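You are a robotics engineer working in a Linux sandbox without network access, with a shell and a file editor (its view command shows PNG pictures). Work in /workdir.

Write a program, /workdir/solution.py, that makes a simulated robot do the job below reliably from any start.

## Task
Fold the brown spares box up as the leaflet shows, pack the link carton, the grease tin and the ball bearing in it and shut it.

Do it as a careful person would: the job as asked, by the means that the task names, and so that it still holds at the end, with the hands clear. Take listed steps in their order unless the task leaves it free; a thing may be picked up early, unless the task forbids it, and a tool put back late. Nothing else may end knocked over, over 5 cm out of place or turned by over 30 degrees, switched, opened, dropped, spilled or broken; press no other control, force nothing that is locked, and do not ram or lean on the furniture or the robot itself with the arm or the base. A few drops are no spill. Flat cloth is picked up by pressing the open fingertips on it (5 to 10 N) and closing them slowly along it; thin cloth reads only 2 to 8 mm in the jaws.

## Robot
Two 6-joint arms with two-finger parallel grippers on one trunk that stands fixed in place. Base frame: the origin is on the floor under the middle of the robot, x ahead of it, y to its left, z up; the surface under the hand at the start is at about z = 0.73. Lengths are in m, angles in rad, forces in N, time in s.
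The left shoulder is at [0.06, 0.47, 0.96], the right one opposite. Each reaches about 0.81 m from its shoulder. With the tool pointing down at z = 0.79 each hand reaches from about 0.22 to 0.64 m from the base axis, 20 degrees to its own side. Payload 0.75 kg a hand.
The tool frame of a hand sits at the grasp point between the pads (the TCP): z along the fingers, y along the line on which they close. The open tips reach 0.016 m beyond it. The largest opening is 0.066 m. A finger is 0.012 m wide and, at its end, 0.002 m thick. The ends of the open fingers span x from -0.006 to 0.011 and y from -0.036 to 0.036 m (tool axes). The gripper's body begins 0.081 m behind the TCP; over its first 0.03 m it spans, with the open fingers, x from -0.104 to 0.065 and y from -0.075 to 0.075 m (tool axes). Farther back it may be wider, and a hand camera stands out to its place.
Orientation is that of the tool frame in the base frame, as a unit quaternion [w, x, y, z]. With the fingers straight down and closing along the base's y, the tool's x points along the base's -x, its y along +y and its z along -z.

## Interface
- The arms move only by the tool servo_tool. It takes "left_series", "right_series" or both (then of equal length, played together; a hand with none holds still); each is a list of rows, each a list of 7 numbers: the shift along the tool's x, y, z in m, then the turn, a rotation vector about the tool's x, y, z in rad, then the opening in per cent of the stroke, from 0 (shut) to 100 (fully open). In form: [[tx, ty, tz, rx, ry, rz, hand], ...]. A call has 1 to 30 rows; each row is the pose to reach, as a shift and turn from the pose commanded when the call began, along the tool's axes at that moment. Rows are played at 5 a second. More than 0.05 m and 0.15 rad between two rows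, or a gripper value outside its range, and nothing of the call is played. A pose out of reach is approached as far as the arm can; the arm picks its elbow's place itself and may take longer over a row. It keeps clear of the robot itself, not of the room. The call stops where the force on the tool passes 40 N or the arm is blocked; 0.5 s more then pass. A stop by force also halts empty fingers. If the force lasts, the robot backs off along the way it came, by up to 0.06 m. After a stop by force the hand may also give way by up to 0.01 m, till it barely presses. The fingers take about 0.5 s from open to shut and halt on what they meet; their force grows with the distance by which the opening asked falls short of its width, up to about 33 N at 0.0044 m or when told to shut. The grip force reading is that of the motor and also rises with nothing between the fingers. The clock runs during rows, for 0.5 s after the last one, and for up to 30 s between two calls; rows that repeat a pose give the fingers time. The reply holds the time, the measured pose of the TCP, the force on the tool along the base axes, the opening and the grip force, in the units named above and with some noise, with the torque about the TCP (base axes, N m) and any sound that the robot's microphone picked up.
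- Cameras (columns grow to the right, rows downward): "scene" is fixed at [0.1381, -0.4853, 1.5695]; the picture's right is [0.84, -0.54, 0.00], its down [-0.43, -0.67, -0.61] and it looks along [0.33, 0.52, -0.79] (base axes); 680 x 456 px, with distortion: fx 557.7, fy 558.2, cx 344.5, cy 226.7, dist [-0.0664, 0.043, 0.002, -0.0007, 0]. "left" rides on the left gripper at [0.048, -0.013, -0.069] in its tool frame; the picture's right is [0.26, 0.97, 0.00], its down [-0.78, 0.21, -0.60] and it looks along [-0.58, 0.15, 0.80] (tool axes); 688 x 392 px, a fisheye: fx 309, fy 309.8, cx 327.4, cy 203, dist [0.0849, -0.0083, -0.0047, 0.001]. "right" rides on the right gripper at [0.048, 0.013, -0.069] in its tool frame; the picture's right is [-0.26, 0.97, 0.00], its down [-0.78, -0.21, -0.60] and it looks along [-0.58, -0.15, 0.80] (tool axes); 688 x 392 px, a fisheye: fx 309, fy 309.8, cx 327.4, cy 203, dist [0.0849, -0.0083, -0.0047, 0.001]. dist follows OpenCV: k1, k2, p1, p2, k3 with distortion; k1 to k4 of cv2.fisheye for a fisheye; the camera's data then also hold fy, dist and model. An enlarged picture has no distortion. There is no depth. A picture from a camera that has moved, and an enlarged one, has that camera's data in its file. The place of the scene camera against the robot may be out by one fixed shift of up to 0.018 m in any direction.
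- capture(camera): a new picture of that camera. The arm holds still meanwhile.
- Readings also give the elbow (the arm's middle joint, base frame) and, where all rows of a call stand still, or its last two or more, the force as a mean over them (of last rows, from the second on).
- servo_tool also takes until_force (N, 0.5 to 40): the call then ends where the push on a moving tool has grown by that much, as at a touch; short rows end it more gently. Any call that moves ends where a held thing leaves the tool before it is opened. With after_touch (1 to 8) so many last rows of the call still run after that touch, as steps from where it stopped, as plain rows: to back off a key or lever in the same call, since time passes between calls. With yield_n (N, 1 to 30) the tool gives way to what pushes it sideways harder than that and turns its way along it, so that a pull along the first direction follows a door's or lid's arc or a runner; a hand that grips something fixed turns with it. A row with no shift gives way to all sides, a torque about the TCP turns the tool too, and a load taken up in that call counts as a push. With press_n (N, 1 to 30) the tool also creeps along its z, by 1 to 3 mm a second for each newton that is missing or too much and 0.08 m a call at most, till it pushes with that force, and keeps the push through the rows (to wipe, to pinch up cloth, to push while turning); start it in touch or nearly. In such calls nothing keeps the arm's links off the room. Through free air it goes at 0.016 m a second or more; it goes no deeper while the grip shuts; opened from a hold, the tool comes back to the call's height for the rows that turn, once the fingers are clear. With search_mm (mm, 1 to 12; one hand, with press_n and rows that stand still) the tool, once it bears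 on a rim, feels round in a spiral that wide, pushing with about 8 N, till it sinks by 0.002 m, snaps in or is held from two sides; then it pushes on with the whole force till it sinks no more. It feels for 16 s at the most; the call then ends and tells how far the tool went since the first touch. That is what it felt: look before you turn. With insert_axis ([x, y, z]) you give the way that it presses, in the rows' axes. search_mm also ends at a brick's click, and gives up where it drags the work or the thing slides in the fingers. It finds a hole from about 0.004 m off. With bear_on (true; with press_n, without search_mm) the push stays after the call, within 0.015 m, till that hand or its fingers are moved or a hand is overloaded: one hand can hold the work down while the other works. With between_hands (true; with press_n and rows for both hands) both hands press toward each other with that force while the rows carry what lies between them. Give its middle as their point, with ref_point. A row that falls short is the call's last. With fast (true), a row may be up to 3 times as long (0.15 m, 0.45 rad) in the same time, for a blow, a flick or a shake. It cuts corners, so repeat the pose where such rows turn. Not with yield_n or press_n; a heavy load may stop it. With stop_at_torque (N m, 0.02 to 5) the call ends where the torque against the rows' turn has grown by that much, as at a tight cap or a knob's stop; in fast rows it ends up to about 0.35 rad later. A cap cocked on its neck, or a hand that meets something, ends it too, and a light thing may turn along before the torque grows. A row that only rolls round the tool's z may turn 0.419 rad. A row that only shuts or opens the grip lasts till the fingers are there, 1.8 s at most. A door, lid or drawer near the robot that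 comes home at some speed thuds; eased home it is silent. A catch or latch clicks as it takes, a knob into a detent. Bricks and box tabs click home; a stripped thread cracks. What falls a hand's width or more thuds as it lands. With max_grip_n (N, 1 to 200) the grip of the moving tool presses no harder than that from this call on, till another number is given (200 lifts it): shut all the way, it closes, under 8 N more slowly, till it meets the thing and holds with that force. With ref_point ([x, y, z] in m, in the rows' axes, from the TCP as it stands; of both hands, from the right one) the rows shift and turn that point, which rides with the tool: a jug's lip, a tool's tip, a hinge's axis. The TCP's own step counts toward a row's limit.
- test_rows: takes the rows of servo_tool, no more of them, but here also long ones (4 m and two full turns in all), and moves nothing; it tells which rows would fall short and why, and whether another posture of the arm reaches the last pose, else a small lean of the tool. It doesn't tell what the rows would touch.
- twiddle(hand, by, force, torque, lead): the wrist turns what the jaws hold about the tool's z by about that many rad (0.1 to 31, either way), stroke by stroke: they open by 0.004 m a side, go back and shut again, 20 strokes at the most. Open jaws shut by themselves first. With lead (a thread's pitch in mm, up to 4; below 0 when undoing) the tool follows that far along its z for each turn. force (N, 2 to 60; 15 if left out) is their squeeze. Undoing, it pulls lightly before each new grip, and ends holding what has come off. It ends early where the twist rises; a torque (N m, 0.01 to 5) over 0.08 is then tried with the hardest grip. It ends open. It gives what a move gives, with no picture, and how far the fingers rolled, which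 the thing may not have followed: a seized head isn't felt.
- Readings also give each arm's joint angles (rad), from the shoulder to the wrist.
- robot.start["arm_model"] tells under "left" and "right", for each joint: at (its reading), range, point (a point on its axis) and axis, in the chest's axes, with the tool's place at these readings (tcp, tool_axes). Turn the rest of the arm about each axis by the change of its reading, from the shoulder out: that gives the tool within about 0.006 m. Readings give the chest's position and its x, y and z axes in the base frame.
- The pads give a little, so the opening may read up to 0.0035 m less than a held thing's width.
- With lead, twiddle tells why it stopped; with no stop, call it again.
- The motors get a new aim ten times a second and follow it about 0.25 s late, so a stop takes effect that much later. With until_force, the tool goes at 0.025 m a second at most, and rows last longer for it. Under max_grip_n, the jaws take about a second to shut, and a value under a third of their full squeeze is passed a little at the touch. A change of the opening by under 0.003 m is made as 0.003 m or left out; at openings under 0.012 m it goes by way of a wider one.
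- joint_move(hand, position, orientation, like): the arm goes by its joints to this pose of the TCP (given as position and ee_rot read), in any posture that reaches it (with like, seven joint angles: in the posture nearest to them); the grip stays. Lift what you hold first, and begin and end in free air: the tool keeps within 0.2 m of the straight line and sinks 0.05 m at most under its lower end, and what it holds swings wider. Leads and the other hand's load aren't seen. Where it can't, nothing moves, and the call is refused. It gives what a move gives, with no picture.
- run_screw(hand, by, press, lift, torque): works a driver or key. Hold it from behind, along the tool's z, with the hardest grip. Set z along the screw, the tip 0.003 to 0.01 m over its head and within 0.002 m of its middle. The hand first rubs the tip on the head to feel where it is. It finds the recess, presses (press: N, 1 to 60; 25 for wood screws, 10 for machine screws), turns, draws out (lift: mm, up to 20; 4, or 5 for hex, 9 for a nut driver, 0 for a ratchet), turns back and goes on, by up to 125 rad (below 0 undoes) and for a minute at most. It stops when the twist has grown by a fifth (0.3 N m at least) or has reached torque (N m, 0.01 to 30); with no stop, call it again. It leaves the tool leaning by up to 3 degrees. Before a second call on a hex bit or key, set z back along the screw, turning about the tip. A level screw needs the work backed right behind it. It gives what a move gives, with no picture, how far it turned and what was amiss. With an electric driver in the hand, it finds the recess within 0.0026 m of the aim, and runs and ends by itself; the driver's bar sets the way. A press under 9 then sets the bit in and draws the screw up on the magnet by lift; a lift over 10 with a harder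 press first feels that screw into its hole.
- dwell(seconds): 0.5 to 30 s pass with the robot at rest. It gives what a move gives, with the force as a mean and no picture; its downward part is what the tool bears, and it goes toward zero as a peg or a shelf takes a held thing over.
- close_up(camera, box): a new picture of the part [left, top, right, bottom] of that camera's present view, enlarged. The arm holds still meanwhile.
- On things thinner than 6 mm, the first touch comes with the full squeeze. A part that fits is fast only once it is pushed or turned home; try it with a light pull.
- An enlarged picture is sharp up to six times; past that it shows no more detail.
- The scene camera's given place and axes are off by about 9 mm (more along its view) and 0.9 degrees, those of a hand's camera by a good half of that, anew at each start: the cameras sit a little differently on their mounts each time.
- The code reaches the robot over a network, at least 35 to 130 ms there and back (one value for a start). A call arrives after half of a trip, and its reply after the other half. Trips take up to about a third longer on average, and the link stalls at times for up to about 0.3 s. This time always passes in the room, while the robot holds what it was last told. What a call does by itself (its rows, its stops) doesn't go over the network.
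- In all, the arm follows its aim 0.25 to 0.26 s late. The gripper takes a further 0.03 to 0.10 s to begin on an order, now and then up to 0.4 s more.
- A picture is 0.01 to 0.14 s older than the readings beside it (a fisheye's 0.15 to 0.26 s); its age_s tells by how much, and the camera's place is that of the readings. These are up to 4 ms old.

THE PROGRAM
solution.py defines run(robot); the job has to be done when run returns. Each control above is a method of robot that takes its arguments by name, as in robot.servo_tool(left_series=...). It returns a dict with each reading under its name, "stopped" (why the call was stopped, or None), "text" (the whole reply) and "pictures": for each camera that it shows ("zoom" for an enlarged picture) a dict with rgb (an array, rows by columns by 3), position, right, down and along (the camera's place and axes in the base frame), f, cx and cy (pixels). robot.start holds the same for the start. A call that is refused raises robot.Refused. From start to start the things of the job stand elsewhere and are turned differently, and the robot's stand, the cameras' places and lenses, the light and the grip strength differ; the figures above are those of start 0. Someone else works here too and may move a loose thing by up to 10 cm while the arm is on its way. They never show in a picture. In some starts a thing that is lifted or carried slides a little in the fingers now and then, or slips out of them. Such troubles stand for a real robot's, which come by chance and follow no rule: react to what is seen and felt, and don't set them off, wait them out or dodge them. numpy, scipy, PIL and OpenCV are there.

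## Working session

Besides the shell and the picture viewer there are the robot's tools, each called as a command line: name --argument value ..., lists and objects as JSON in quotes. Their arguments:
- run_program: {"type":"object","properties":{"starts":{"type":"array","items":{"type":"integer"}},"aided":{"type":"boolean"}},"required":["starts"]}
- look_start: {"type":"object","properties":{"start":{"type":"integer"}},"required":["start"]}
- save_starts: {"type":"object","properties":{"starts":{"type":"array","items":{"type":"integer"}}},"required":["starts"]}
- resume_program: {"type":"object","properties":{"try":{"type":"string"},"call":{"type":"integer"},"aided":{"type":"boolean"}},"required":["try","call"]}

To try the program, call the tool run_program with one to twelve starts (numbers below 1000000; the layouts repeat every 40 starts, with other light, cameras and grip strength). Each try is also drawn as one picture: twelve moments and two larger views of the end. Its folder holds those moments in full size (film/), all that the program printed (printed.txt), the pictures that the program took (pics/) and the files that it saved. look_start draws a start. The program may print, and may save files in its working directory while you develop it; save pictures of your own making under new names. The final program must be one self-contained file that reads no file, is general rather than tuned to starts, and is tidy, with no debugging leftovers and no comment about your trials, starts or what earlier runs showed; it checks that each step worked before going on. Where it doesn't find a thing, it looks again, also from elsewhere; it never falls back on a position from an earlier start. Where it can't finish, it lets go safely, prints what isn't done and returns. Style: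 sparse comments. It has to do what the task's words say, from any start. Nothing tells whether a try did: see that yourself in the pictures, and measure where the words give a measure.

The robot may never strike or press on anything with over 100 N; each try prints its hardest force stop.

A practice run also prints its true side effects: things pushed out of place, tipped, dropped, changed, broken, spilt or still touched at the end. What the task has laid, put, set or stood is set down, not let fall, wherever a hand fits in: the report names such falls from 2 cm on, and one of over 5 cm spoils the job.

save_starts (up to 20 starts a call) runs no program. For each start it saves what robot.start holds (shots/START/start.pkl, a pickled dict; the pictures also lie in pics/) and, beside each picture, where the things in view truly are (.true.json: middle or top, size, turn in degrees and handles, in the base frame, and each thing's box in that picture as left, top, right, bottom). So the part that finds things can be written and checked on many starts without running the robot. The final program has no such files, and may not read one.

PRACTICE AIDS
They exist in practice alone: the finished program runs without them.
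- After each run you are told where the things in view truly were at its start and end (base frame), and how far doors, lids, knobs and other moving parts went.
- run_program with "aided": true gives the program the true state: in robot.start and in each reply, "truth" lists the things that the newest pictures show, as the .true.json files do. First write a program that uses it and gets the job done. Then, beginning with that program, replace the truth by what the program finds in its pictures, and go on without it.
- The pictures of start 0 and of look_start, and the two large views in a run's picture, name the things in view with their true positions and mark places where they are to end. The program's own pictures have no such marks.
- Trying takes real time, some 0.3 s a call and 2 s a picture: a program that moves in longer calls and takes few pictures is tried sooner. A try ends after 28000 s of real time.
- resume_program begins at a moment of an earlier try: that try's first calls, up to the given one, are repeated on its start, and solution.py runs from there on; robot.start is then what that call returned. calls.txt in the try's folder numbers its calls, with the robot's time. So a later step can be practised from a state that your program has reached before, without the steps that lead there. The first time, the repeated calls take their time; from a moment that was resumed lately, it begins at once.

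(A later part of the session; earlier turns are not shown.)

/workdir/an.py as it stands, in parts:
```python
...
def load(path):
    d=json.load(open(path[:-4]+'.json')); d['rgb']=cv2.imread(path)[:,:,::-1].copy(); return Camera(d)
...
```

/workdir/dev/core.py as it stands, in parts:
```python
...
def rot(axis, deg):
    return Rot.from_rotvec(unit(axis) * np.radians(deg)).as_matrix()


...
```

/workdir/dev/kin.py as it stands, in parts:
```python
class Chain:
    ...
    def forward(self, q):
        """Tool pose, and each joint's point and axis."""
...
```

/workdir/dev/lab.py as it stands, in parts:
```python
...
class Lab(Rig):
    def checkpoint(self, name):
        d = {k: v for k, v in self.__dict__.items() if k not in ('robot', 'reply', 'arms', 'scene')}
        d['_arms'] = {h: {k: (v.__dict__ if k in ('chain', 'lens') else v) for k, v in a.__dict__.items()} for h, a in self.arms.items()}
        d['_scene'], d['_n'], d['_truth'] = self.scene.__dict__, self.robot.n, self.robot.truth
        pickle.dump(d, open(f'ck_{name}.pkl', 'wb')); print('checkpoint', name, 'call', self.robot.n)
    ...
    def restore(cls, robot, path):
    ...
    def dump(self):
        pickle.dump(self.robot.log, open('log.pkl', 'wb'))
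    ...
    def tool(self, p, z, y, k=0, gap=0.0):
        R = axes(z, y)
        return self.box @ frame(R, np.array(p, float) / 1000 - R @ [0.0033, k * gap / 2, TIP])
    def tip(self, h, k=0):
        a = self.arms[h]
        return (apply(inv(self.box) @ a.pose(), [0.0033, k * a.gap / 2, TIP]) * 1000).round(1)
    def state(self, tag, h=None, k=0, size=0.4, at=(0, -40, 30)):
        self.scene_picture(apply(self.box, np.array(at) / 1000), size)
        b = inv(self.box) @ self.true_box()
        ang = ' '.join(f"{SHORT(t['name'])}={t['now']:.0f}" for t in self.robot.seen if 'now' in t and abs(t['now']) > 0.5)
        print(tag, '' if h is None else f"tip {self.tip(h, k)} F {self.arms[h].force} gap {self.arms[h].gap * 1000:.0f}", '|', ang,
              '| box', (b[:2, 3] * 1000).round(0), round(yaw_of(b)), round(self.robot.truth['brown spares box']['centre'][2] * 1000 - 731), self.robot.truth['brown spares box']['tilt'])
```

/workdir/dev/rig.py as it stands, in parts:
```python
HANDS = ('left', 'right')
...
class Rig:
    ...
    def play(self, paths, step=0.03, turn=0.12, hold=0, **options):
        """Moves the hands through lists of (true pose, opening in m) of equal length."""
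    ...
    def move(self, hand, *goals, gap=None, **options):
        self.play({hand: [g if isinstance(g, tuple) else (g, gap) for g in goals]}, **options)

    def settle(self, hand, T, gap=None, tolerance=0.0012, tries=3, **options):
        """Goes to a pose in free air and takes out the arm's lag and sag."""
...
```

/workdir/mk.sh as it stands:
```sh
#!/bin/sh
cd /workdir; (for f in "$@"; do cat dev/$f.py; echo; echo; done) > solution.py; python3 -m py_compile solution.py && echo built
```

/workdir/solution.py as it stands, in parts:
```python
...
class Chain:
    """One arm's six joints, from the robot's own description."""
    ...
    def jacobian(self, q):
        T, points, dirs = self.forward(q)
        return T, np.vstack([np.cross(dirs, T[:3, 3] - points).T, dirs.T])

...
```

View /workdir/pics/m.png

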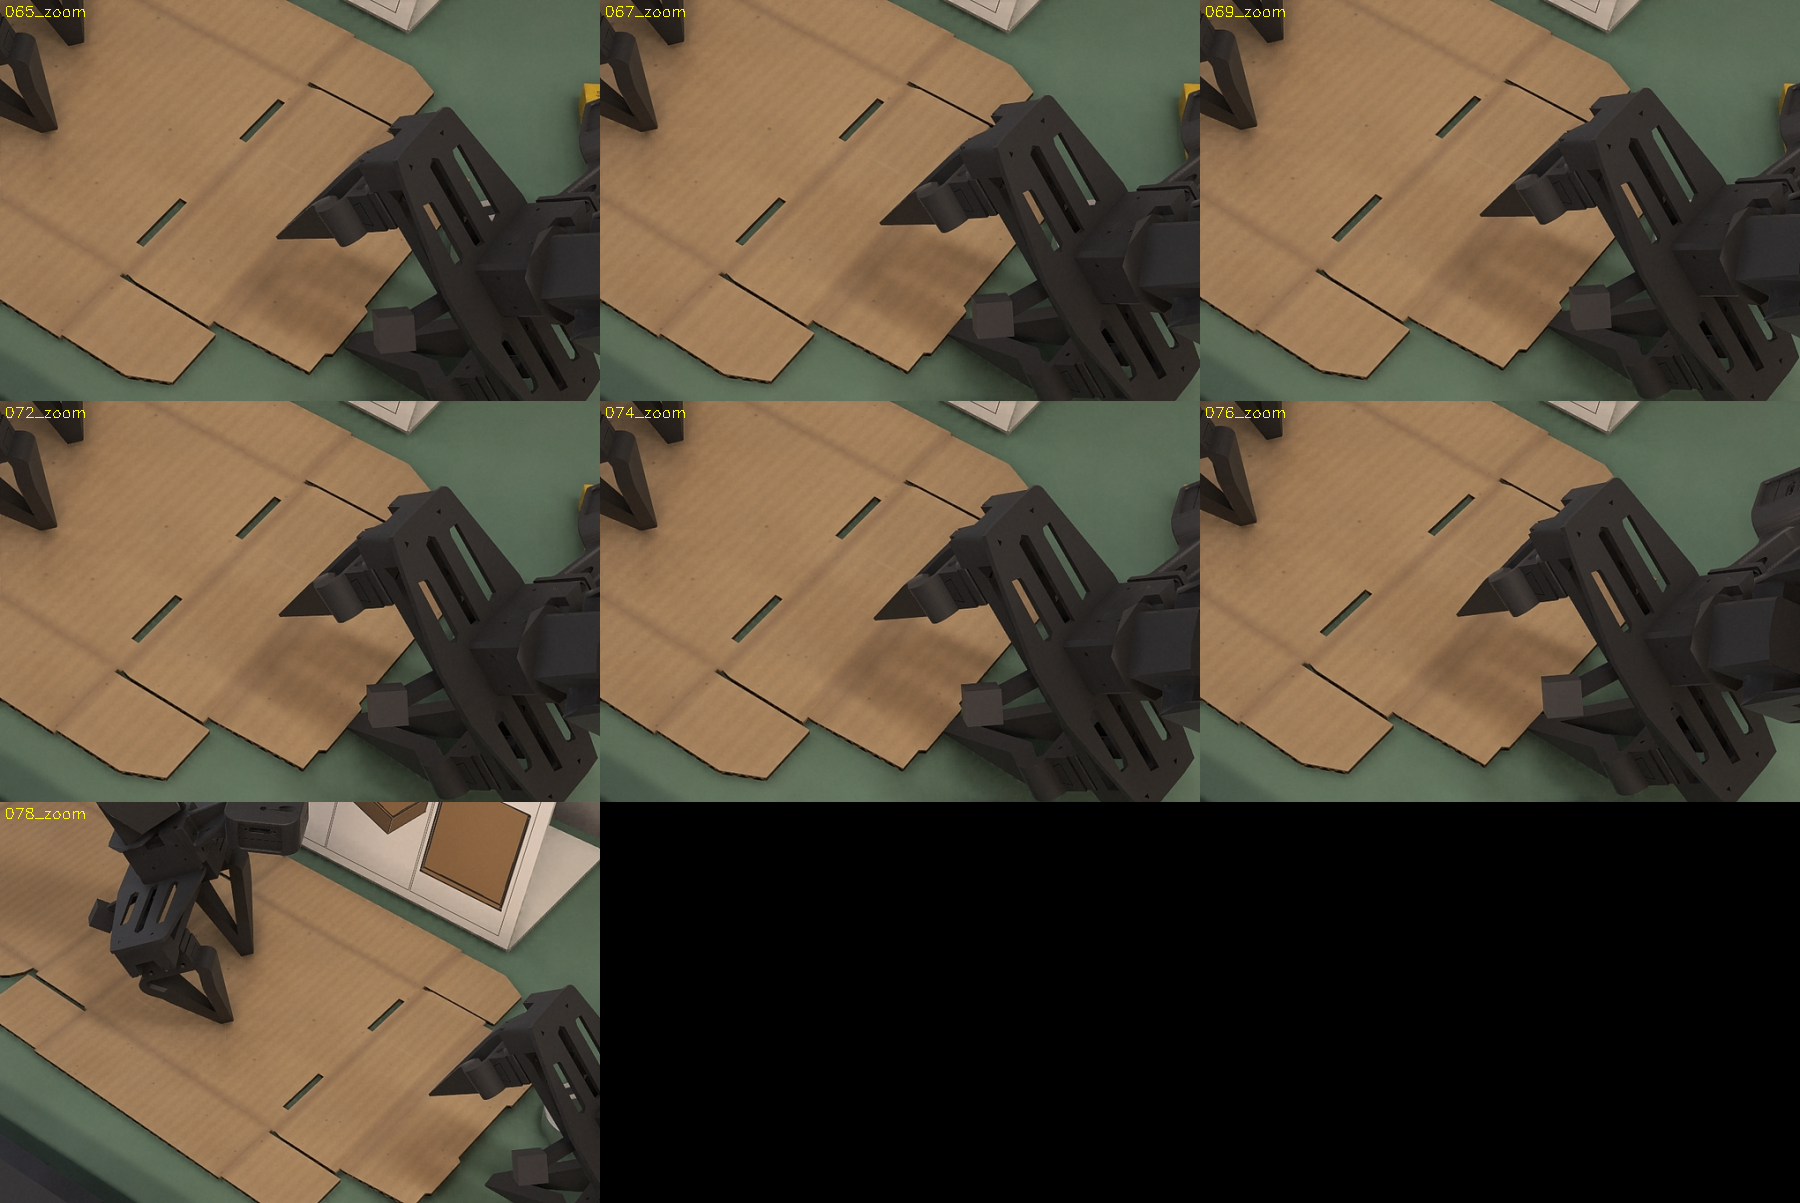

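View /workdir/runs/010_start12/film.png

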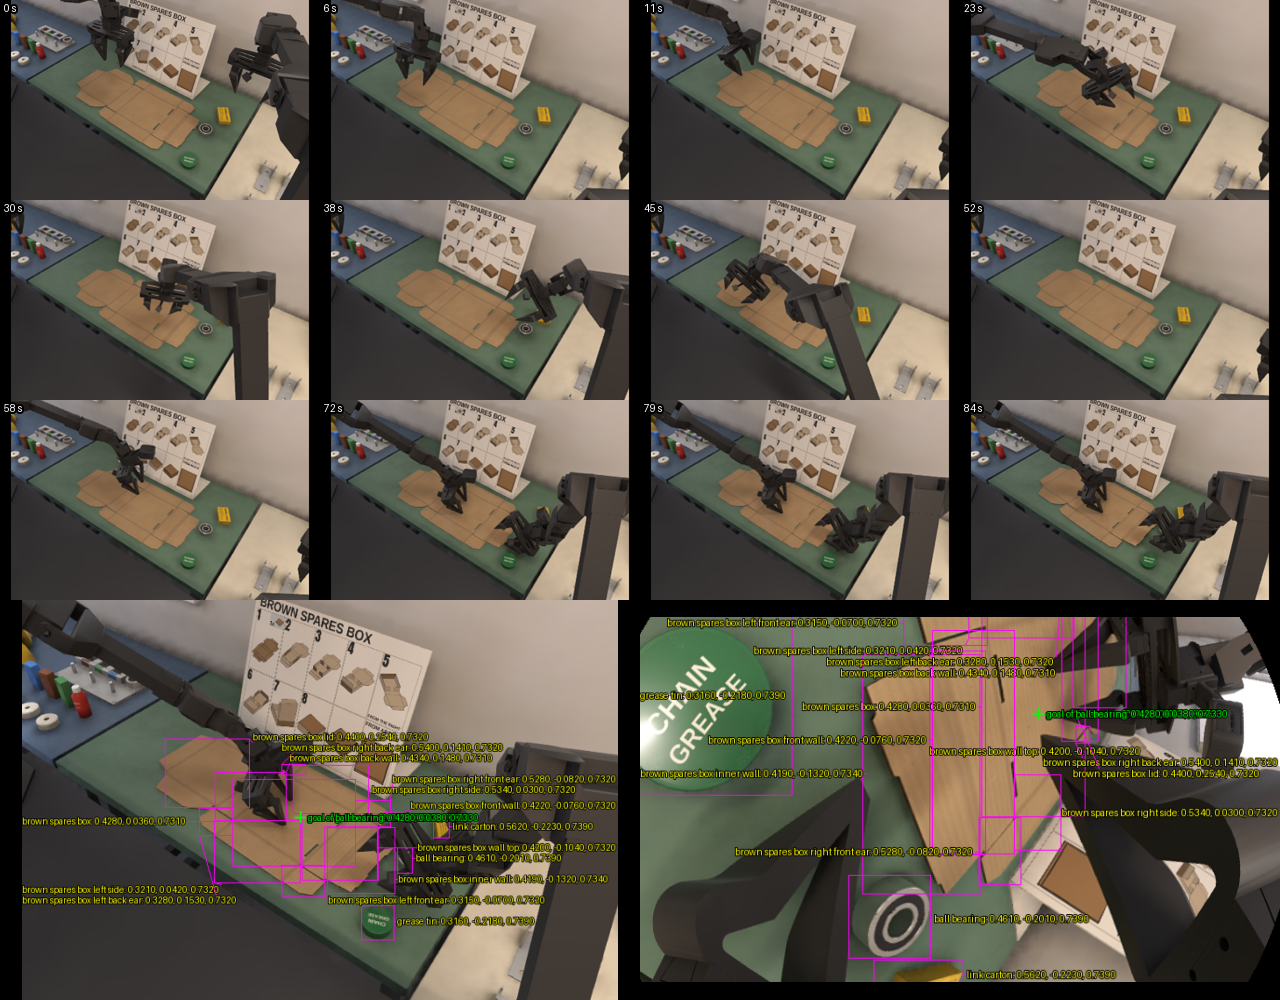

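```bash
cd /workdir && cat > dev/e7.py <<'EOF'
def run(robot):
    g = Lab.restore(robot, '/workdir/runs/009_start12/ck_cal.pkl')
    t = np.radians(45)
    zr, yr = [0, np.sin(t), -np.cos(t)], [-1, 0, 0]
    H = lambda z: g.tool([0, -60, z], zr, yr)
    g.move('right', H(100)); g.settle('right', H(15))
    for z in (5, 0, -5):
        g.move('right', H(z), hold=1); print(z, g.tip('right', 1), g.tip('right', -1), g.arms['right'].force)
    t = np.radians(30)
    R = rot([0, 1, 0], -10)
    zl, yl = R @ [0, -np.sin(t), -np.cos(t)], R @ [1, 0, 0]
    P = lambda x, z, gap=0.066: g.tool([x, 10, z], zl, yl, -1, gap)
    g.move('left', P(-136, 100)); g.settle('left', P(-136, 8))
    for z in (4, 1, -1):
        g.move('left', P(-136, z), hold=1); print(z, g.tip('left', -1), g.arms['left'].force)
    g.checkpoint('a')
    S = lambda tag: g.state(tag, 'left', -1, 0.35, (-60, 0, 20))
    g.move('left', P(-136, 1), gap=0.048, hold=2); S('closed')
    for th in (8, 16, 30, 60, 90):
        a = np.radians(th)
        g.move('left', P(-81.5 - 45 * np.cos(a), 1.5 + 45 * np.sin(a), 0.048), step=0.006, hold=1); S(th)
    g.move('left', P(-130, 40, 0.066), gap=0.066, step=0.01); S('released')
    g.checkpoint('b')
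EOF
./mk.sh core model vision kin rig calib lab e7
```

```text
built
```

resume_program --try "009_start12" --call 37 --aided true

```text
start 12: the program ran to its end; ended at 83 s after 28 calls; force stops 0; side effects: spares box is still touched; picture: runs/011_start12/film.png
truly, at the start (base frame, m): brown spares box middle [0.421, 0.032, 0.731], turned -1.0 degrees; link carton middle [0.562, -0.223, 0.739], turned -148.0 degrees; brown spares box inside top [0.421, 0.034, 0.733], turned -1.0 degrees; grease tin middle [0.316, -0.218, 0.739], turned 109.0 degrees; ball bearing middle [0.461, -0.201, 0.739], turned -28.0 degrees; brown spares box left side middle [0.314, 0.034, 0.731], turned to 0.0 degrees (shut 90.0, open 0.0); brown spares box left back ear middle [0.316, 0.145, 0.731], turned to 0.0 degrees (shut 90.0, open 0.0); brown spares box back wall middle [0.423, 0.144, 0.731], turned to -0.0 degrees (shut 90.0, open 0.0); wheel fork middle [0.404, -0.439, 0.751], turned -88.0 degrees; brown spares box left front ear middle [0.312, -0.078, 0.731], turned to -0.0 degrees (shut 90.0, open 0.0); brown spares box left lid wing middle [0.329, 0.255, 0.731], turned to 0.0 degrees (shut 90.0, open 0.0); brown spares box inner wall middle [0.417, -0.136, 0.731], turned to 0.0 degrees (shut 90.0, open 0.0); brown spares box front wall middle [0.418, -0.08, 0.731], turned to -0.0 degrees (shut 90.0, open 0.0); brown spares box lid middle [0.425, 0.25, 0.731], turned to 0.0 degrees (shut 90.0, open 0.0); wheel fork middle [0.274, -0.437, 0.751], turned -92.0 degrees; wheel fork middle [0.404, -0.509, 0.751], turned -93.0 degrees
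truly, at the end (base frame, m): brown spares box middle [0.423, 0.036, 0.731], turned -1.0 degrees; link carton middle [0.562, -0.223, 0.739], turned -148.0 degrees; brown spares box inside top [0.423, 0.037, 0.733], turned -1.0 degrees; grease tin middle [0.316, -0.218, 0.739], turned 109.0 degrees; ball bearing middle [0.461, -0.201, 0.739], turned -28.0 degrees; brown spares box front wall middle [0.42, -0.076, 0.732], turned to 0.0 degrees (shut 90.0, open 0.0); brown spares box left side middle [0.316, 0.038, 0.732], turned to 0.0 degrees (shut 90.0, open 0.0); brown spares box wall top middle [0.42, -0.104, 0.732], turned to -0.0 degrees (shut 90.0, open 0.0); brown spares box inner wall middle [0.419, -0.132, 0.732], turned to -0.0 degrees (shut 90.0, open 0.0); brown spares box left back ear middle [0.319, 0.149, 0.732], turned to 0.0 degrees (shut 90.0, open 0.0); brown spares box right front ear middle [0.527, -0.079, 0.732], turned to 0.0 degrees (shut 90.0, open 0.0); brown spares box left front ear middle [0.314, -0.074, 0.732], turned to 0.0 degrees (shut 90.0, open 0.0); brown spares box right side middle [0.529, 0.033, 0.732], turned to 0.0 degrees (shut 90.0, open 0.0); brown spares box back wall middle [0.425, 0.147, 0.731], turned to -0.0 degrees (shut 90.0, open 0.0); brown spares box right back ear middle [0.532, 0.145, 0.732], turned to 0.0 degrees (shut 90.0, open 0.0); brown spares box left lid wing middle [0.331, 0.259, 0.732], turned to 0.0 degrees (shut 90.0, open 0.0)
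truly, parts that move: brown spares box left side turns from 90 (shut) to 0 (open) degrees: 0 at the start, 0 to 0 on the way, 0 at the end; brown spares box left back ear turns from 90 (shut) to 0 (open) degrees: 0 at the start, 0 to 0 on the way, 0 at the end; brown spares box back wall turns from 90 (shut) to 0 (open) degrees: -0 at the start, -0 to -0 on the way, -0 at the end; brown spares box left front ear turns from 90 (shut) to 0 (open) degrees: -0 at the start, -0 to -0 on the way, 0 at the end; brown spares box left lid wing turns from 90 (shut) to 0 (open) degrees: 0 at the start, 0 to 0 on the way, 0 at the end; brown spares box inner wall turns from 90 (shut) to 0 (open) degrees: 0 at the start, 0 to 0 on the way, -0 at the end; brown spares box front wall turns from 90 (shut) to 0 (open) degrees: -0 at the start, -0 to -0 on the way, 0 at the end; brown spares box lid turns from 90 (shut) to 0 (open) degrees: 0 at the start, 0 to 0 on the way, 0 at the end
5 [-34.  -60.3   6.1] [ 31.9 -60.6   6.5] [-2.  -3.5  4.5]
0 [-32.6 -58.    6.3] [ 33.3 -58.6   6.9] [-3.1 -4.3 10.1]
-5 [-30.4 -55.4   6.1] [ 35.5 -56.3   6.6] [-2.2 -1.5 10.2]
4 [-136.1    9.7    3.5] [0.7 0.6 4.1]
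1 [-135.9    8.7    3.6] [-1.5  6.3 10.5]
-1 [-135.7    8.8    3.5] [-3.3  9.7 14.3]
checkpoint a call 51
closed tip [-131.8    8.3    3.5] F [-3.5  2.9  9.4] gap 48 |  | box [2. 4.] 0 0 0
8 tip [-131.8    8.7    3.5] F [ 0.4 -3.4  2.1] gap 48 |  | box [2. 4.] 0 0 0
16 tip [-132.3   10.9    3.4] F [ 0.5 -1.4 -1.9] gap 48 |  | box [2. 4.] 0 0 0
30 tip [-131.2   14.     9.5] F [ 0.  -0.3 -2.5] gap 48 |  | box [2. 4.] 0 0 0
60 tip [-115.3   14.5   24.7] F [ 0.5  0.5 -2. ] gap 48 |  | box [2. 4.] 0 0 0
90 tip [-91.7  11.8  39.1] F [-2.2  1.8  0.5] gap 48 |  | box [2. 4.] 0 0 0
released tip [-132.6   12.1   28.8] F [ 1.7 -2.8 -1.4] gap 66 |  | box [2. 4.] 0 0 0
checkpoint b call 65
```

```bash
cd /workdir && cat > dev/e8.py <<'EOF'
def run(robot):
    g = Lab.restore(robot, '/workdir/runs/009_start12/ck_cal.pkl')
    out = []
    for t, yy in ((45, 120), (15, 260)):
        t = np.radians(t)
        P = {'right': g.tool([-30, -yy, 70], [0, np.sin(t), -np.cos(t)], [-1, 0, 0]), 'left': g.tool([-30, yy, 70], [0, -np.sin(t), -np.cos(t)], [1, 0, 0])}
        g.play({h: [(P[h], 0.066)] for h in HANDS}, hold=2)
        q0 = {h: g.arms[h].q_cmd.copy() for h in HANDS}
        amp = np.array([0.008, 0.008, 0.008, 0.02, 0.02, 0.02])
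        for s in [1, 2, 3, 4, 4, 3, 2, 1, 0, -1, -2, -3, -4, -4, -3, -2, -1, 0, 4, -4, 4, 0]:
            g.play({h: [(g.arms[h].chain.forward(q0[h] + g.arms[h].offset + amp * s)[0], None)] for h in HANDS}, step=0.05, turn=0.14)
            out.append({h: (s, g.arms[h].q_cmd.copy(), g.arms[h].q.copy(), g.arms[h].force, g.reply[h + '_joint angles'], g.reply[h + '_ft_torque']) for h in HANDS})
    pickle.dump(out, open('id.pkl', 'wb'))
    print(g.reply['text'])
    print({k: v for k, v in g.reply.items() if k.startswith('left')})
EOF
./mk.sh core model vision kin rig calib lab e8
```

```text
built
```

resume_program --try "009_start12" --call 37

```text
start 12: the program ran to its end; ended at 97 s after 46 calls; force stops 0; side effects: none; picture: runs/012_start12/film.png
truly, at the start (base frame, m): brown spares box middle [0.421, 0.032, 0.731], turned -1.0 degrees; link carton middle [0.562, -0.223, 0.739], turned -148.0 degrees; brown spares box inside top [0.421, 0.034, 0.733], turned -1.0 degrees; grease tin middle [0.316, -0.218, 0.739], turned 109.0 degrees; ball bearing middle [0.461, -0.201, 0.739], turned -28.0 degrees; brown spares box left side middle [0.314, 0.034, 0.731], turned to 0.0 degrees (shut 90.0, open 0.0); brown spares box left back ear middle [0.316, 0.145, 0.731], turned to 0.0 degrees (shut 90.0, open 0.0); brown spares box back wall middle [0.423, 0.144, 0.731], turned to -0.0 degrees (shut 90.0, open 0.0); wheel fork middle [0.404, -0.439, 0.751], turned -88.0 degrees; brown spares box left front ear middle [0.312, -0.078, 0.731], turned to -0.0 degrees (shut 90.0, open 0.0); brown spares box left lid wing middle [0.329, 0.255, 0.731], turned to 0.0 degrees (shut 90.0, open 0.0); brown spares box inner wall middle [0.417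, -0.136, 0.731], turned to 0.0 degrees (shut 90.0, open 0.0); brown spares box front wall middle [0.418, -0.08, 0.731], turned to -0.0 degrees (shut 90.0, open 0.0); brown spares box lid middle [0.425, 0.25, 0.731], turned to 0.0 degrees (shut 90.0, open 0.0); wheel fork middle [0.274, -0.437, 0.751], turned -92.0 degrees; wheel fork middle [0.404, -0.509, 0.751], turned -93.0 degrees
truly, at the end (base frame, m): brown spares box middle [0.421, 0.032, 0.731], turned -1.0 degrees; link carton middle [0.562, -0.223, 0.739], turned -148.0 degrees; brown spares box inside top [0.421, 0.034, 0.733], turned -1.0 degrees; grease tin middle [0.316, -0.218, 0.739], turned 109.0 degrees; ball bearing middle [0.461, -0.201, 0.739], turned -28.0 degrees; brown spares box lid middle [0.425, 0.25, 0.731], turned to 0.0 degrees (shut 90.0, open 0.0); brown spares box left lid wing middle [0.329, 0.255, 0.731], turned to 0.0 degrees (shut 90.0, open 0.0); brown spares box lid flap middle [0.427, 0.352, 0.731], turned to 0.0 degrees (shut 90.0, open 0.0); brown spares box inner wall middle [0.417, -0.136, 0.731], turned to 0.0 degrees (shut 90.0, open 0.0); brown spares box wall top middle [0.418, -0.108, 0.731], turned to -0.0 degrees (shut 90.0, open 0.0); brown spares box right lid wing middle [0.522, 0.252, 0.731], turned to 0.0 degrees (shut 90.0, open 0.0); brown spares box back wall middle [0.423, 0.144, 0.731], turned to -0.0 degrees (shut 90.0, open 0.0); brown spares box front wall middle [0.418, -0.08, 0.731], turned to -0.0 degrees (shut 90.0, open 0.0); brown spares box left back ear middle [0.316, 0.145, 0.731], turned to 0.0 degrees (shut 90.0, open 0.0); brown spares box left front ear middle [0.312, -0.078, 0.731], turned to -0.0 degrees (shut 90.0, open 0.0); brown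 spares box right back ear middle [0.529, 0.141, 0.731], turned to 0.0 degrees (shut 90.0, open 0.0)
truly, parts that move: brown spares box left side turns from 90 (shut) to 0 (open) degrees: 0 at the start, 0 to 0 on the way, 0 at the end; brown spares box left back ear turns from 90 (shut) to 0 (open) degrees: 0 at the start, 0 to 0 on the way, 0 at the end; brown spares box back wall turns from 90 (shut) to 0 (open) degrees: -0 at the start, -0 to -0 on the way, -0 at the end; brown spares box left front ear turns from 90 (shut) to 0 (open) degrees: -0 at the start, -0 to -0 on the way, -0 at the end; brown spares box left lid wing turns from 90 (shut) to 0 (open) degrees: 0 at the start, 0 to 0 on the way, 0 at the end; brown spares box inner wall turns from 90 (shut) to 0 (open) degrees: 0 at the start, 0 to 0 on the way, 0 at the end; brown spares box front wall turns from 90 (shut) to 0 (open) degrees: -0 at the start, -0 to -0 on the way, -0 at the end; brown spares box lid turns from 90 (shut) to 0 (open) degrees: 0 at the start, 0 to 0 on the way, 0 at the end
time: 96.9
left_position: [0.3853, 0.2911, 0.8068]
left_ee_rot: [0.061, 0.726, 0.677, -0.104]
left_force: [-0.2, 0.0, -2.2]
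left_ft_torque: [-0.01, 0.08, 0.07]
left_finger_gap: 0.0659
left_grip_force: 0.0
left_joint angles: [0.374, 0.354, 0.0, 2.039, 0.353, 0.761, -1.527]
left_elbow: [0.2092, 0.4119, 1.2211]
right_position: [0.381, -0.2318, 0.8087]
right_ee_rot: [0.058, -0.685, 0.719, 0.098]
right_force: [-0.5, 0.3, -2.0]
right_ft_torque: [0.04, 0.0, -0.06]
right_finger_gap: 0.0659
right_grip_force: 0.1
right_joint angles: [0.531, 0.394, 0.0, 1.955, 0.321, 0.749, -1.223]
right_elbow: [0.207, -0.3841, 1.214]
left joints allow a turn about the tool's z of: [1.396, -4.538]
right joints allow a turn about the tool's z of: [4.189, -1.745]
chest position: [-0.0002, 0.0, 0.96]
chest axes: [[1.0, 0.0, 0.0], [0.0, 1.0, 0.0], [0.0, 0.0, 1.0]]
{'left_position': [0.3853, 0.2911, 0.8068], 'left_ee_rot': [0.061, 0.726, 0.677, -0.104], 'left_force': [-0.2, 0.0, -2.2], 'left_ft_torque': [-0.01, 0.08, 0.07], 'left_finger_gap': 0.0659, 'left_grip_force': 0.0, 'left_joint angles': [0.374, 0.354, 0.0, 2.039, 0.353, 0.761, -1.527], 'left_elbow': [0.2092, 0.4119, 1.2211], "left joints allow a turn about the tool's z of": [1.396, -4.538]}
```

```bash
cd /workdir && cat > /tmp/p.py <<'EOF'
import pickle,numpy as np
import matplotlib
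EOF
python3 /tmp/p.py; python3 - <<'EOF'
import pickle,numpy as np
np.set_printoptions(suppress=True,linewidth=200,precision=1)
d=pickle.load(open('/workdir/runs/012_start12/id.pkl','rb'))
for i,o in enumerate(d):
    if i==22: print()
    print('%2d'%o['left'][0], ' | '.join(' '.join('%5.0f'%v for v in (o[h][1]-o[h][2])*1000)+'  F '+' '.join('%4.1f'%v for v in o[h][3]) for h in ('left','right')))
print(d[0]['left'][1].round(2).tolist(), d[0]['right'][1].round(2).tolist(),d[22]['left'][1].round(2).tolist(), d[22]['right'][1].round(2).tolist())
EOF
```

```text
 1     2     9    -3    -5    -2     6  F -0.6  2.0  0.3 |     8     9     6    16     9     1  F  0.9  0.2  1.5
 2     3     7     5   -11    -3    16  F  1.2  0.0 -0.6 |     5     9     6     7    10    -0  F  0.2 -1.0  1.1
 3     1     9     6    -5    -2     1  F  0.7 -0.2  1.5 |     5     7    10    11    11     2  F  0.0 -0.5  1.0
 4     4     6    10    -2    -4    11  F  0.2 -0.1  0.6 |     6     9    10    14    12     3  F  0.5 -0.3  0.7
 4     3     6     8    -5    -2    12  F  1.3  0.4  0.2 |     5     7    11    18     8    -8  F  0.0  0.0  1.3
 3    -5    -2    -1   -16   -10     4  F  0.1  0.0 -0.3 |    -1    -1     1    11     5    -8  F -1.1 -1.4  0.3
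 2    -8   -11    -4    -5   -10    -7  F -0.7 -0.9 -1.5 |    -0   -11    -1     8    -0    -6  F -0.3 -0.6 -0.2
 1    -9   -11    -8   -13    -5    -3  F -0.4  0.7 -2.3 |    -3   -18    -4     4     1    -1  F  0.6  0.3 -1.5
 0    -8   -14    -5    -3    -9   -10  F  0.0 -0.1 -1.4 |    -3   -14    -9     4     8    -6  F -0.1 -0.2 -0.8
-1    -6   -13    -9   -12    -7    -0  F -0.8 -0.2 -1.6 |    -3   -15    -3    13     2   -17  F  0.1 -0.5 -2.1
-2    -9   -16    -5    -9    -9    -6  F -0.1  0.4 -2.5 |    -3   -16    -2    17    -0   -21  F -1.3  0.7 -2.3
-3    -8   -16    -8   -16    -7    -1  F  0.3 -0.1 -1.8 |    -5   -17    -3    13     7   -18  F  0.3  0.6 -2.0
-4    -7   -15    -7   -14    -9    -4  F  0.0  0.1 -1.7 |    -2   -21     2    17    -4   -18  F -0.4  0.2 -2.5
-4    -7   -14    -7   -15    -7    -2  F  0.4  0.2 -2.3 |    -2   -20     1    14    -1   -16  F  0.4  0.8 -1.2
-3     0    -6     1   -11     2    15  F  0.9  0.8  0.1 |     5   -11     8    19     8   -10  F  0.5  0.7 -0.7
-2     6     3     8   -13    -4    20  F  0.4  0.5  0.7 |     3    -3    10    19    12    -6  F  1.7  1.3  0.7
-1     3     6     9    -9    -2     6  F  0.4  0.7  0.9 |     4     4    10    21     4   -11  F -1.3 -1.6  1.5
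 0     2    10     8    -5     2     5  F  0.1  0.3  1.2 |     5     9    11    19    11    -6  F  0.3  0.6  2.3
 4     0    14     6     1     4     3  F  1.4 -0.5  1.2 |     3     8    12    20    12    -5  F  0.7 -0.5  1.0
-4    -9   -17    -5    -8    -7    -9  F  0.5  0.1 -1.7 |    -6   -12   -14     1     7    -6  F -0.4 -0.1 -1.4
 4    -1    15    10     3     2    -4  F  1.1 -0.4  0.7 |    -1    11     4    12    18     0  F  0.6 -0.1  1.5
 0    -8   -14    -5   -10    -7    -1  F  0.2  0.0 -0.6 |    -5   -13   -12    -1     8    -6  F  0.0  0.5 -1.1

 1     3    -6     8   -12     1    12  F  2.2 -0.6 -0.3 |     4    -2    11    17     1    -8  F  2.4  1.0 -1.4
 2     3     3     9    -8    -1     9  F  1.6 -0.2  0.4 |     6     6    13    12    -0     2  F  1.9  0.6  1.0
 3     4     6     9    -9    -3    13  F  1.0  0.1  0.7 |     3    12     6    15     5    -5  F  0.6 -0.4  2.2
 4     1     9    10    -6    -3     9  F  0.5  0.1  0.7 |     6     5    10     8     4     3  F  0.6  0.1  0.8
 4     1     8     9    -8    -3    12  F  0.4  0.7  0.2 |     5     6     8     9     4     1  F  0.6  0.2  0.5
 3    -7    -1     1   -18    -7     4  F -0.5  0.3  0.4 |    -4    -3    -0     2     5    -6  F  1.4  0.4  0.0
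 2    -7   -10    -6   -24    -3    11  F -0.7  0.3 -2.4 |    -4   -12    -7     3     3    -7  F  0.2  1.0 -2.6
 1    -7   -13   -10   -26    -6    10  F -0.6 -0.6 -2.5 |    -4   -13    -5     9    -0   -13  F  0.1  0.0 -1.5
 0   -10   -11    -4   -18    -8     2  F  0.4 -0.1 -2.8 |    -4   -16    -3    15    -4   -17  F -0.7  0.6 -1.9
-1    -6   -12    -8   -25    -9    12  F -1.2 -0.2 -1.7 |    -3   -17     1    11    -8   -12  F -0.1 -0.8 -1.7
-2    -8   -14    -6   -20   -11     3  F -1.1  0.0 -2.0 |    -4   -17    -2     6    -4   -13  F  0.0  0.3 -0.6
-3    -7   -14    -9   -23    -7     7  F -0.9 -0.6 -2.1 |    -7   -18    -3    11    -1   -17  F -0.7 -0.7 -1.5
-4   -10   -13    -9   -25    -4     8  F -0.3 -0.1 -1.0 |    -6   -16    -4     8    -3   -15  F -0.5 -0.3 -2.3
-4    -9   -11   -10   -26     4    13  F  1.0 -1.2 -1.1 |    -6   -16    -3     8    -4   -15  F  0.6  0.1 -1.6
-3    -0    -3    -2   -18     3    18  F  0.7  0.1 -0.1 |     4    -8     5    12     0     2  F -0.2  0.2 -0.5
-2     5     5     4   -20     4    19  F  1.9  0.3  0.5 |     3     0    14    14    -4    -6  F  0.9 -0.4  0.7
-1     2    10     3   -19     5    14  F  0.0  0.2  0.4 |     7     6    10    10     5     5  F  0.6 -0.5  1.5
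 0    -1    13     2   -10     2    10  F  0.7 -0.6  1.3 |     5     7     8     9     9     2  F  0.2  0.4  1.7
 4    -0    13    10    -4    -7     5  F  0.7 -0.2  0.9 |     5     7     9     9     3     4  F  0.7 -0.6  1.7
-4   -10   -19    -1   -15    -7    -5  F  0.0 -0.6 -2.1 |    -3   -19    -0     6    -6   -11  F  0.2 -0.2 -1.2
 4    -2     9     4   -18     6    12  F  0.3 -0.2  0.8 |     1     7     8     9     9    -2  F  0.1 -0.2  1.8
 0    -8   -14   -11   -25    -2    10  F -0.2  0.0 -2.2 |    -3   -15    -5     3    -1    -8  F -0.5  0.3 -2.0
[0.48, 0.52, 1.98, 1.24, 0.78, -2.15] [0.62, 0.57, 1.87, 1.31, 0.7, -1.95] [0.37, 0.35, 2.03, 0.35, 0.78, -1.49] [0.54, 0.39, 1.96, 0.34, 0.77, -1.21]Traceback (most recent call last):
  File "/tmp/p.py", line 2, in <module>
    import matplotlib
ModuleNotFoundError: No module named 'matplotlib'
```

```bash
cd /workdir && ./mk.sh core model vision kin rig calib >/dev/null && python3 - <<'EOF'
import pickle,numpy as np
from solution import *
np.set_printoptions(suppress=True,linewidth=200,precision=3)
st=pickle.load(open('shots/12/start.pkl','rb'))
d=pickle.load(open('/workdir/runs/012_start12/id.pkl','rb'))
for h in ('left','right'):
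    c=Chain(st,h)
    E=np.array([o[h][1]-o[h][2] for o in d]); 
    T=np.array([c.jacobian(o[h][2])[1].T@np.r_[o[h][3],o[h][5]] for o in d])
    JA=np.array([np.array(o[h][4])[c.used]-o[h][2] for o in d])
    print(h,'q read - q ik mean',JA.mean(0)*1000,'sd',JA.std(0)*1000)
    for j in range(6):
        p=np.polyfit(E[:,j],T[:,j],1); print(j,p,np.std(T[:,j]-np.polyval(p,E[:,j])).round(3),np.std(T[:,j]).round(3))
print(st['arm_model']['left'])
EOF
cat runs/011_start12/calls.txt | sed -n 38,70p | cut -c1-200
```

```text
left q read - q ik mean [ 0.537 -0.734  1.057  0.224 -0.51  -0.006] sd [0.696 0.86  0.847 1.424 1.404 1.68 ]
0 [-26.224  -0.161] 0.179 0.223
1 [-51.733   0.048] 0.271 0.617
2 [-62.549   0.031] 0.312 0.541
3 [-0.592 -0.021] 0.097 0.097
4 [-17.588  -0.137] 0.142 0.165
5 [-3.537  0.024] 0.053 0.06
right q read - q ik mean [ 0.257 -0.354  0.766  0.686 -0.635 -0.256] sd [0.698 0.906 1.051 1.77  1.211 1.574]
0 [-16.247  -0.053] 0.194 0.207
1 [-59.131  -0.213] 0.27 0.707
2 [-56.59    0.145] 0.376 0.549
3 [ 0.644 -0.02 ] 0.086 0.086
4 [-4.588 -0.019] 0.154 0.156
5 [-5.018 -0.036] 0.043 0.055
{'at': [0.93166, 0.4215, 0.0, 1.20637, 0.00035, 1.53624, 0.92607], 'range': [[-3.05433, 3.05433], [-1.81514, 1.22173], [0.0, 0.0], [0.03491, 3.10669], [-3.05433, 3.05433], [-1.8326, 2.19911], [-3.05433, 3.05433]], 'point': [[0.06, 0.47, -0.048], [0.06, 0.47, 0.0], [0.06, 0.47, 0.0], [0.1656, 0.3279, 0.2494], [0.2847, 0.1676, 0.238], [0.3443, 0.0875, 0.2322], [0.3428, 0.0893, 0.1275]], 'axis': [[0.0, 0.0, -1.0], [0.8026, 0.5965, 0.0], [0.0, 0.0, 0.0], [0.8026, 0.5965, 0.0], [-0.5955, 0.8013, 0.0571], [0.8026, 0.5965, -0.0004], [0.0138, -0.0178, 0.9997]], 'slides': [False, False, False, False, False, False, False], 'tcp': [0.3416, 0.091, 0.0326], 'tool_axes': [[-0.9999, 0.0047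, 0.0131], [0.0049, 0.9998, 0.0178], [-0.013, 0.0178, -0.9998]]}
38 58.6 s servo_tool
39 60.0 s servo_tool
40 60.8 s servo_tool
41 61.5 s servo_tool
42 62.5 s servo_tool
43 63.4 s servo_tool
44 64.3 s servo_tool
45 68.3 s servo_tool
46 69.7 s servo_tool
47 70.5 s servo_tool
48 71.2 s servo_tool
49 72.2 s servo_tool
50 73.2 s servo_tool
51 74.1 s servo_tool
52 75.3 s servo_tool
53 75.3 s close_up
54 76.3 s servo_tool
55 76.3 s close_up
56 77.5 s servo_tool
57 77.6 s close_up
58 78.8 s servo_tool
59 78.8 s close_up
60 80.4 s servo_tool
61 80.5 s close_up
62 82.0 s servo_tool
63 82.1 s close_up
64 83.4 s servo_tool
65 83.5 s close_up
```

```bash
cd /workdir && cat > dev/e9.py <<'EOF'
def run(robot):
    g = Lab.restore(robot, '/workdir/runs/009_start12/ck_cal.pkl')
    out = []
    t = np.radians(20)
    P = lambda x, y, z: {'right': g.tool([-50 + x, -260 - y, z], [0, np.sin(t), -np.cos(t)], [-1, 0, 0], 0, 0), 'left': g.tool([-50 + x, 120 + y, z], [0, -np.sin(t), -np.cos(t)], [1, 0, 0])}
    go = lambda x, y, z, **k: g.play({h: [(P(x, y, z)[h], 0.0)] for h in HANDS}, **k)
    go(0, 0, 80); go(0, 0, 15)
    for p in [(0,0,5),(0,0,0),(0,0,-5),(0,0,-10),(0,0,-15),(0,0,-20),(0,0,-30),(10,0,-30),(20,0,-30),(0,0,-30),(-10,0,-30),(-20,0,-30),(0,0,-30),(0,5,-30),(0,10,-30),(0,0,-30),(0,-5,-30),(0,-10,-30),(0,0,-30),(0,0,-15),(0,0,0),(0,0,20)]:
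        try: go(*p, hold=2)
        except Trouble as e: print(p, e); break
        out.append({h: (p, g.arms[h].q_cmd.copy(), g.arms[h].q.copy(), g.arms[h].force, g.tip(h), g.reply[h + '_ft_torque']) for h in HANDS})
    pickle.dump(out, open('id.pkl', 'wb'))
EOF
./mk.sh core model vision kin rig calib lab e9
```

```text
built
```

resume_program --try "009_start12" --call 37

```text
start 12: the program ran to its end; ended at 66 s after 8 calls; force stops 1, the hardest at 47 N; side effects: spares box back is still touched; picture: runs/013_start12/film.png
truly, at the start (base frame, m): brown spares box middle [0.421, 0.032, 0.731], turned -1.0 degrees; link carton middle [0.562, -0.223, 0.739], turned -148.0 degrees; brown spares box inside top [0.421, 0.034, 0.733], turned -1.0 degrees; grease tin middle [0.316, -0.218, 0.739], turned 109.0 degrees; ball bearing middle [0.461, -0.201, 0.739], turned -28.0 degrees; brown spares box left side middle [0.314, 0.034, 0.731], turned to 0.0 degrees (shut 90.0, open 0.0); brown spares box left back ear middle [0.316, 0.145, 0.731], turned to 0.0 degrees (shut 90.0, open 0.0); brown spares box back wall middle [0.423, 0.144, 0.731], turned to -0.0 degrees (shut 90.0, open 0.0); wheel fork middle [0.404, -0.439, 0.751], turned -88.0 degrees; brown spares box left front ear middle [0.312, -0.078, 0.731], turned to -0.0 degrees (shut 90.0, open 0.0); brown spares box left lid wing middle [0.329, 0.255, 0.731], turned to 0.0 degrees (shut 90.0, open 0.0); brown spares box inner wall middle [0.417, -0.136, 0.731], turned to 0.0 degrees (shut 90.0, open 0.0); brown spares box front wall middle [0.418, -0.08, 0.731], turned to -0.0 degrees (shut 90.0, open 0.0); brown spares box lid middle [0.425, 0.25, 0.731], turned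 to 0.0 degrees (shut 90.0, open 0.0); wheel fork middle [0.274, -0.437, 0.751], turned -92.0 degrees; wheel fork middle [0.404, -0.509, 0.751], turned -93.0 degrees
truly, at the end (base frame, m): brown spares box middle [0.428, 0.025, 0.732], turned -1.0 degrees; link carton middle [0.562, -0.223, 0.739], turned -148.0 degrees; brown spares box inside top [0.428, 0.026, 0.733], turned -1.0 degrees; grease tin middle [0.316, -0.218, 0.739], turned 109.0 degrees; ball bearing middle [0.461, -0.201, 0.739], turned -28.0 degrees; brown spares box back wall middle [0.429, 0.136, 0.731], turned to -0.0 degrees (shut 90.0, open 0.0); brown spares box left back ear middle [0.323, 0.137, 0.732], turned to 0.0 degrees (shut 90.0, open 0.0); brown spares box inner wall middle [0.425, -0.144, 0.732], turned to -0.0 degrees (shut 90.0, open 0.0); brown spares box lid middle [0.431, 0.243, 0.731], turned to 0.0 degrees (shut 90.0, open 0.0); brown spares box left lid wing middle [0.335, 0.248, 0.732], turned to 0.0 degrees (shut 90.0, open 0.0); brown spares box wall top middle [0.425, -0.116, 0.732], turned to -0.0 degrees (shut 90.0, open 0.0); brown spares box left side middle [0.321, 0.026, 0.732], turned to 0.0 degrees (shut 90.0, open 0.0); brown spares box front wall middle [0.426, -0.087, 0.732], turned to 0.0 degrees (shut 90.0, open 0.0); brown spares box left front ear middle [0.319, -0.086, 0.732], turned to -0.0 degrees (shut 90.0, open 0.0); brown spares box right back ear middle [0.536, 0.134, 0.732], turned to 0.0 degrees (shut 90.0, open 0.0); brown spares box right lid wing middle [0.528, 0.244, 0.732], turned to 0.0 degrees (shut 90.0, open 0.0)
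truly, parts that move: brown spares box left side turns from 90 (shut) to 0 (open) degrees: 0 at the start, 0 to 0 on the way, 0 at the end; brown spares box left back ear turns from 90 (shut) to 0 (open) degrees: 0 at the start, 0 to 0 on the way, 0 at the end; brown spares box back wall turns from 90 (shut) to 0 (open) degrees: -0 at the start, -0 to -0 on the way, -0 at the end; brown spares box left front ear turns from 90 (shut) to 0 (open) degrees: -0 at the start, -0 to -0 on the way, -0 at the end; brown spares box left lid wing turns from 90 (shut) to 0 (open) degrees: 0 at the start, 0 to 0 on the way, 0 at the end; brown spares box inner wall turns from 90 (shut) to 0 (open) degrees: 0 at the start, 0 to 0 on the way, -0 at the end; brown spares box front wall turns from 90 (shut) to 0 (open) degrees: -0 at the start, -0 to -0 on the way, 0 at the end; brown spares box lid turns from 90 (shut) to 0 (open) degrees: 0 at the start, 0 to 0.2 on the way, 0 at the end
(0, 0, -20) stopped in row 2 (right hand): the force on the tool passed its limit at 47 N (the readings are from after the stop); the commanded pose is now the measured one
```

```bash
cd /workdir && python3 - <<'EOF'
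import pickle,numpy as np,glob
from solution import *
np.set_printoptions(suppress=True,linewidth=200,precision=3)
st=pickle.load(open('shots/12/start.pkl','rb'))
d=pickle.load(open(sorted(glob.glob('runs/*'))[-1]+'/id.pkl','rb'))
for o in d:
    print('%3d %3d %3d'%o['left'][0], ' | '.join(' '.join('%4.0f'%v for v in (o[h][1]-o[h][2])*1000)+'  F '+' '.join('%4.1f'%v for v in o[h][3])+'  p '+' '.join('%4.1f'%v for v in o[h][4]) for h in ('left','right')))
for h in ('left','right'):
    c=Chain(st,h)
    E=np.array([o[h][1]-o[h][2] for o in d]); 
    T=np.array([c.jacobian(o[h][2])[1].T@np.r_[o[h][3],o[h][5]] for o in d])
    for j in range(6):
        p=np.polyfit(E[:,j],T[:,j],1); print(j,p,np.std(T[:,j]-np.polyval(p,E[:,j])).round(3),np.std(T[:,j]).round(3))
EOF
```

```text
  0   0   5    1    2    4   -4   -8   -1  F -2.0  1.8  1.8  p -49.5 118.7  7.1 |   -1    8   13   28   -4  -33  F -0.2 -0.7  1.3  p -44.7 -258.4  9.8
  0   0   0    2   10    4   -5  -16    1  F -3.3  3.2  7.1  p -49.4 118.4  5.5 |   -1    7   10   14    1  -12  F -1.1 -0.3  1.8  p -44.9 -258.1  4.2
  0   0  -5    2   19    7   -3  -22   -5  F -4.8  4.9 13.2  p -47.9 116.6  5.2 |   -1   14    8   24   -3  -20  F -2.7 -4.1  8.4  p -45.0 -258.3  1.5
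  0   0 -10    3   31    5   -4  -22   -7  F -5.5  7.9 21.8  p -46.3 115.4  5.1 |    2   28    5   27  -13  -24  F -6.8 -7.1 21.6  p -44.7 -258.4  1.3
  0   0 -15    2   42    6   -3  -23  -11  F -8.3  8.2 26.5  p -44.5 113.4  5.0 |    5   42    2   32  -22  -29  F -12.9 -13.0 34.1  p -44.4 -258.4  1.3
0 [-285.717    0.488] 0.268 0.315
1 [-231.798    0.231] 0.262 3.288
2 [-186.877    0.961] 0.566 0.609
3 [103.229   0.458] 0.112 0.144
4 [-79.532  -0.275] 0.244 0.507
5 [-9.161 -0.022] 0.022 0.046
0 [-126.787   -0.292] 0.25 0.4
1 [-258.136    1.424] 0.244 3.499
2 [-133.012    1.544] 0.301 0.589
3 [-11.195   0.161] 0.075 0.1
4 [-116.201    0.107] 0.27 0.997
5 [-1.898 -0.014] 0.049 0.051
```

```bash
cd /workdir && cat > dev/e9.py <<'EOF'
def run(robot):
    g = Lab.restore(robot, '/workdir/runs/009_start12/ck_cal.pkl')
    out = []
    t = np.radians(20)
    P = lambda x, y, z: {'right': g.tool([-45 + x, -260 - y, z - 2], [0, np.sin(t), -np.cos(t)], [-1, 0, 0], 0, 0), 'left': g.tool([-20 + x, 375 + y, z], [0, -np.sin(t), -np.cos(t)], [1, 0, 0])}
    go = lambda x, y, z, **k: g.play({h: [(P(x, y, z)[h], 0.0)] for h in HANDS}, **k)
    go(0, 0, 80); go(0, 0, 15)
    for p in [(0,0,5),(0,0,0),(0,0,-4),(0,0,-8),(4,0,-8),(0,0,-8),(-4,0,-8),(-8,0,-8),(-12,0,-8),(-4,0,-8),(0,4,-8),(0,8,-8),(0,12,-8),(0,16,-8),(0,4,-8),(0,-4,-8),(0,-8,-8),(0,0,-8),(0,0,-4),(0,0,0),(0,0,20)]:
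        try: go(*p, hold=2)
        except Trouble as e: print(p, e); break
        out.append({h: (p, g.arms[h].q_cmd.copy(), g.arms[h].q.copy(), g.arms[h].force, g.tip(h), g.reply[h + '_ft_torque']) for h in HANDS})
    pickle.dump(out, open('id.pkl', 'wb'))
EOF
./mk.sh core model vision kin rig calib lab e9
cat > /tmp/an9.py <<'EOF'
import pickle,numpy as np,glob,sys
sys.path.insert(0,'/workdir')
from solution import *
np.set_printoptions(suppress=True,linewidth=200,precision=3)
st=pickle.load(open('shots/12/start.pkl','rb'))
d=pickle.load(open(sorted(glob.glob('runs/*'))[-1]+'/id.pkl','rb'))
for o in d:
    print('%3d %3d %3d'%o['left'][0], ' | '.join(' '.join('%3.0f'%v for v in (o[h][1]-o[h][2])*1000)+'  F '+' '.join('%3.0f'%v for v in o[h][3])+'  p '+' '.join('%4.1f'%v for v in o[h][4]) for h in ('left','right')))
for h in ('left','right'):
    c=Chain(st,h)
    E=np.array([o[h][1]-o[h][2] for o in d]); 
    T=np.array([c.jacobian(o[h][2])[1].T@np.r_[o[h][3],o[h][5]] for o in d])
    for j in range(6):
        p=np.polyfit(E[:,j],T[:,j],1); print(j,p,1/np.polyfit(T[:,j],E[:,j],1)[0].round(5),np.std(T[:,j]-np.polyval(p,E[:,j])).round(3),np.std(T[:,j]).round(3))
EOF
```

```text
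built
```

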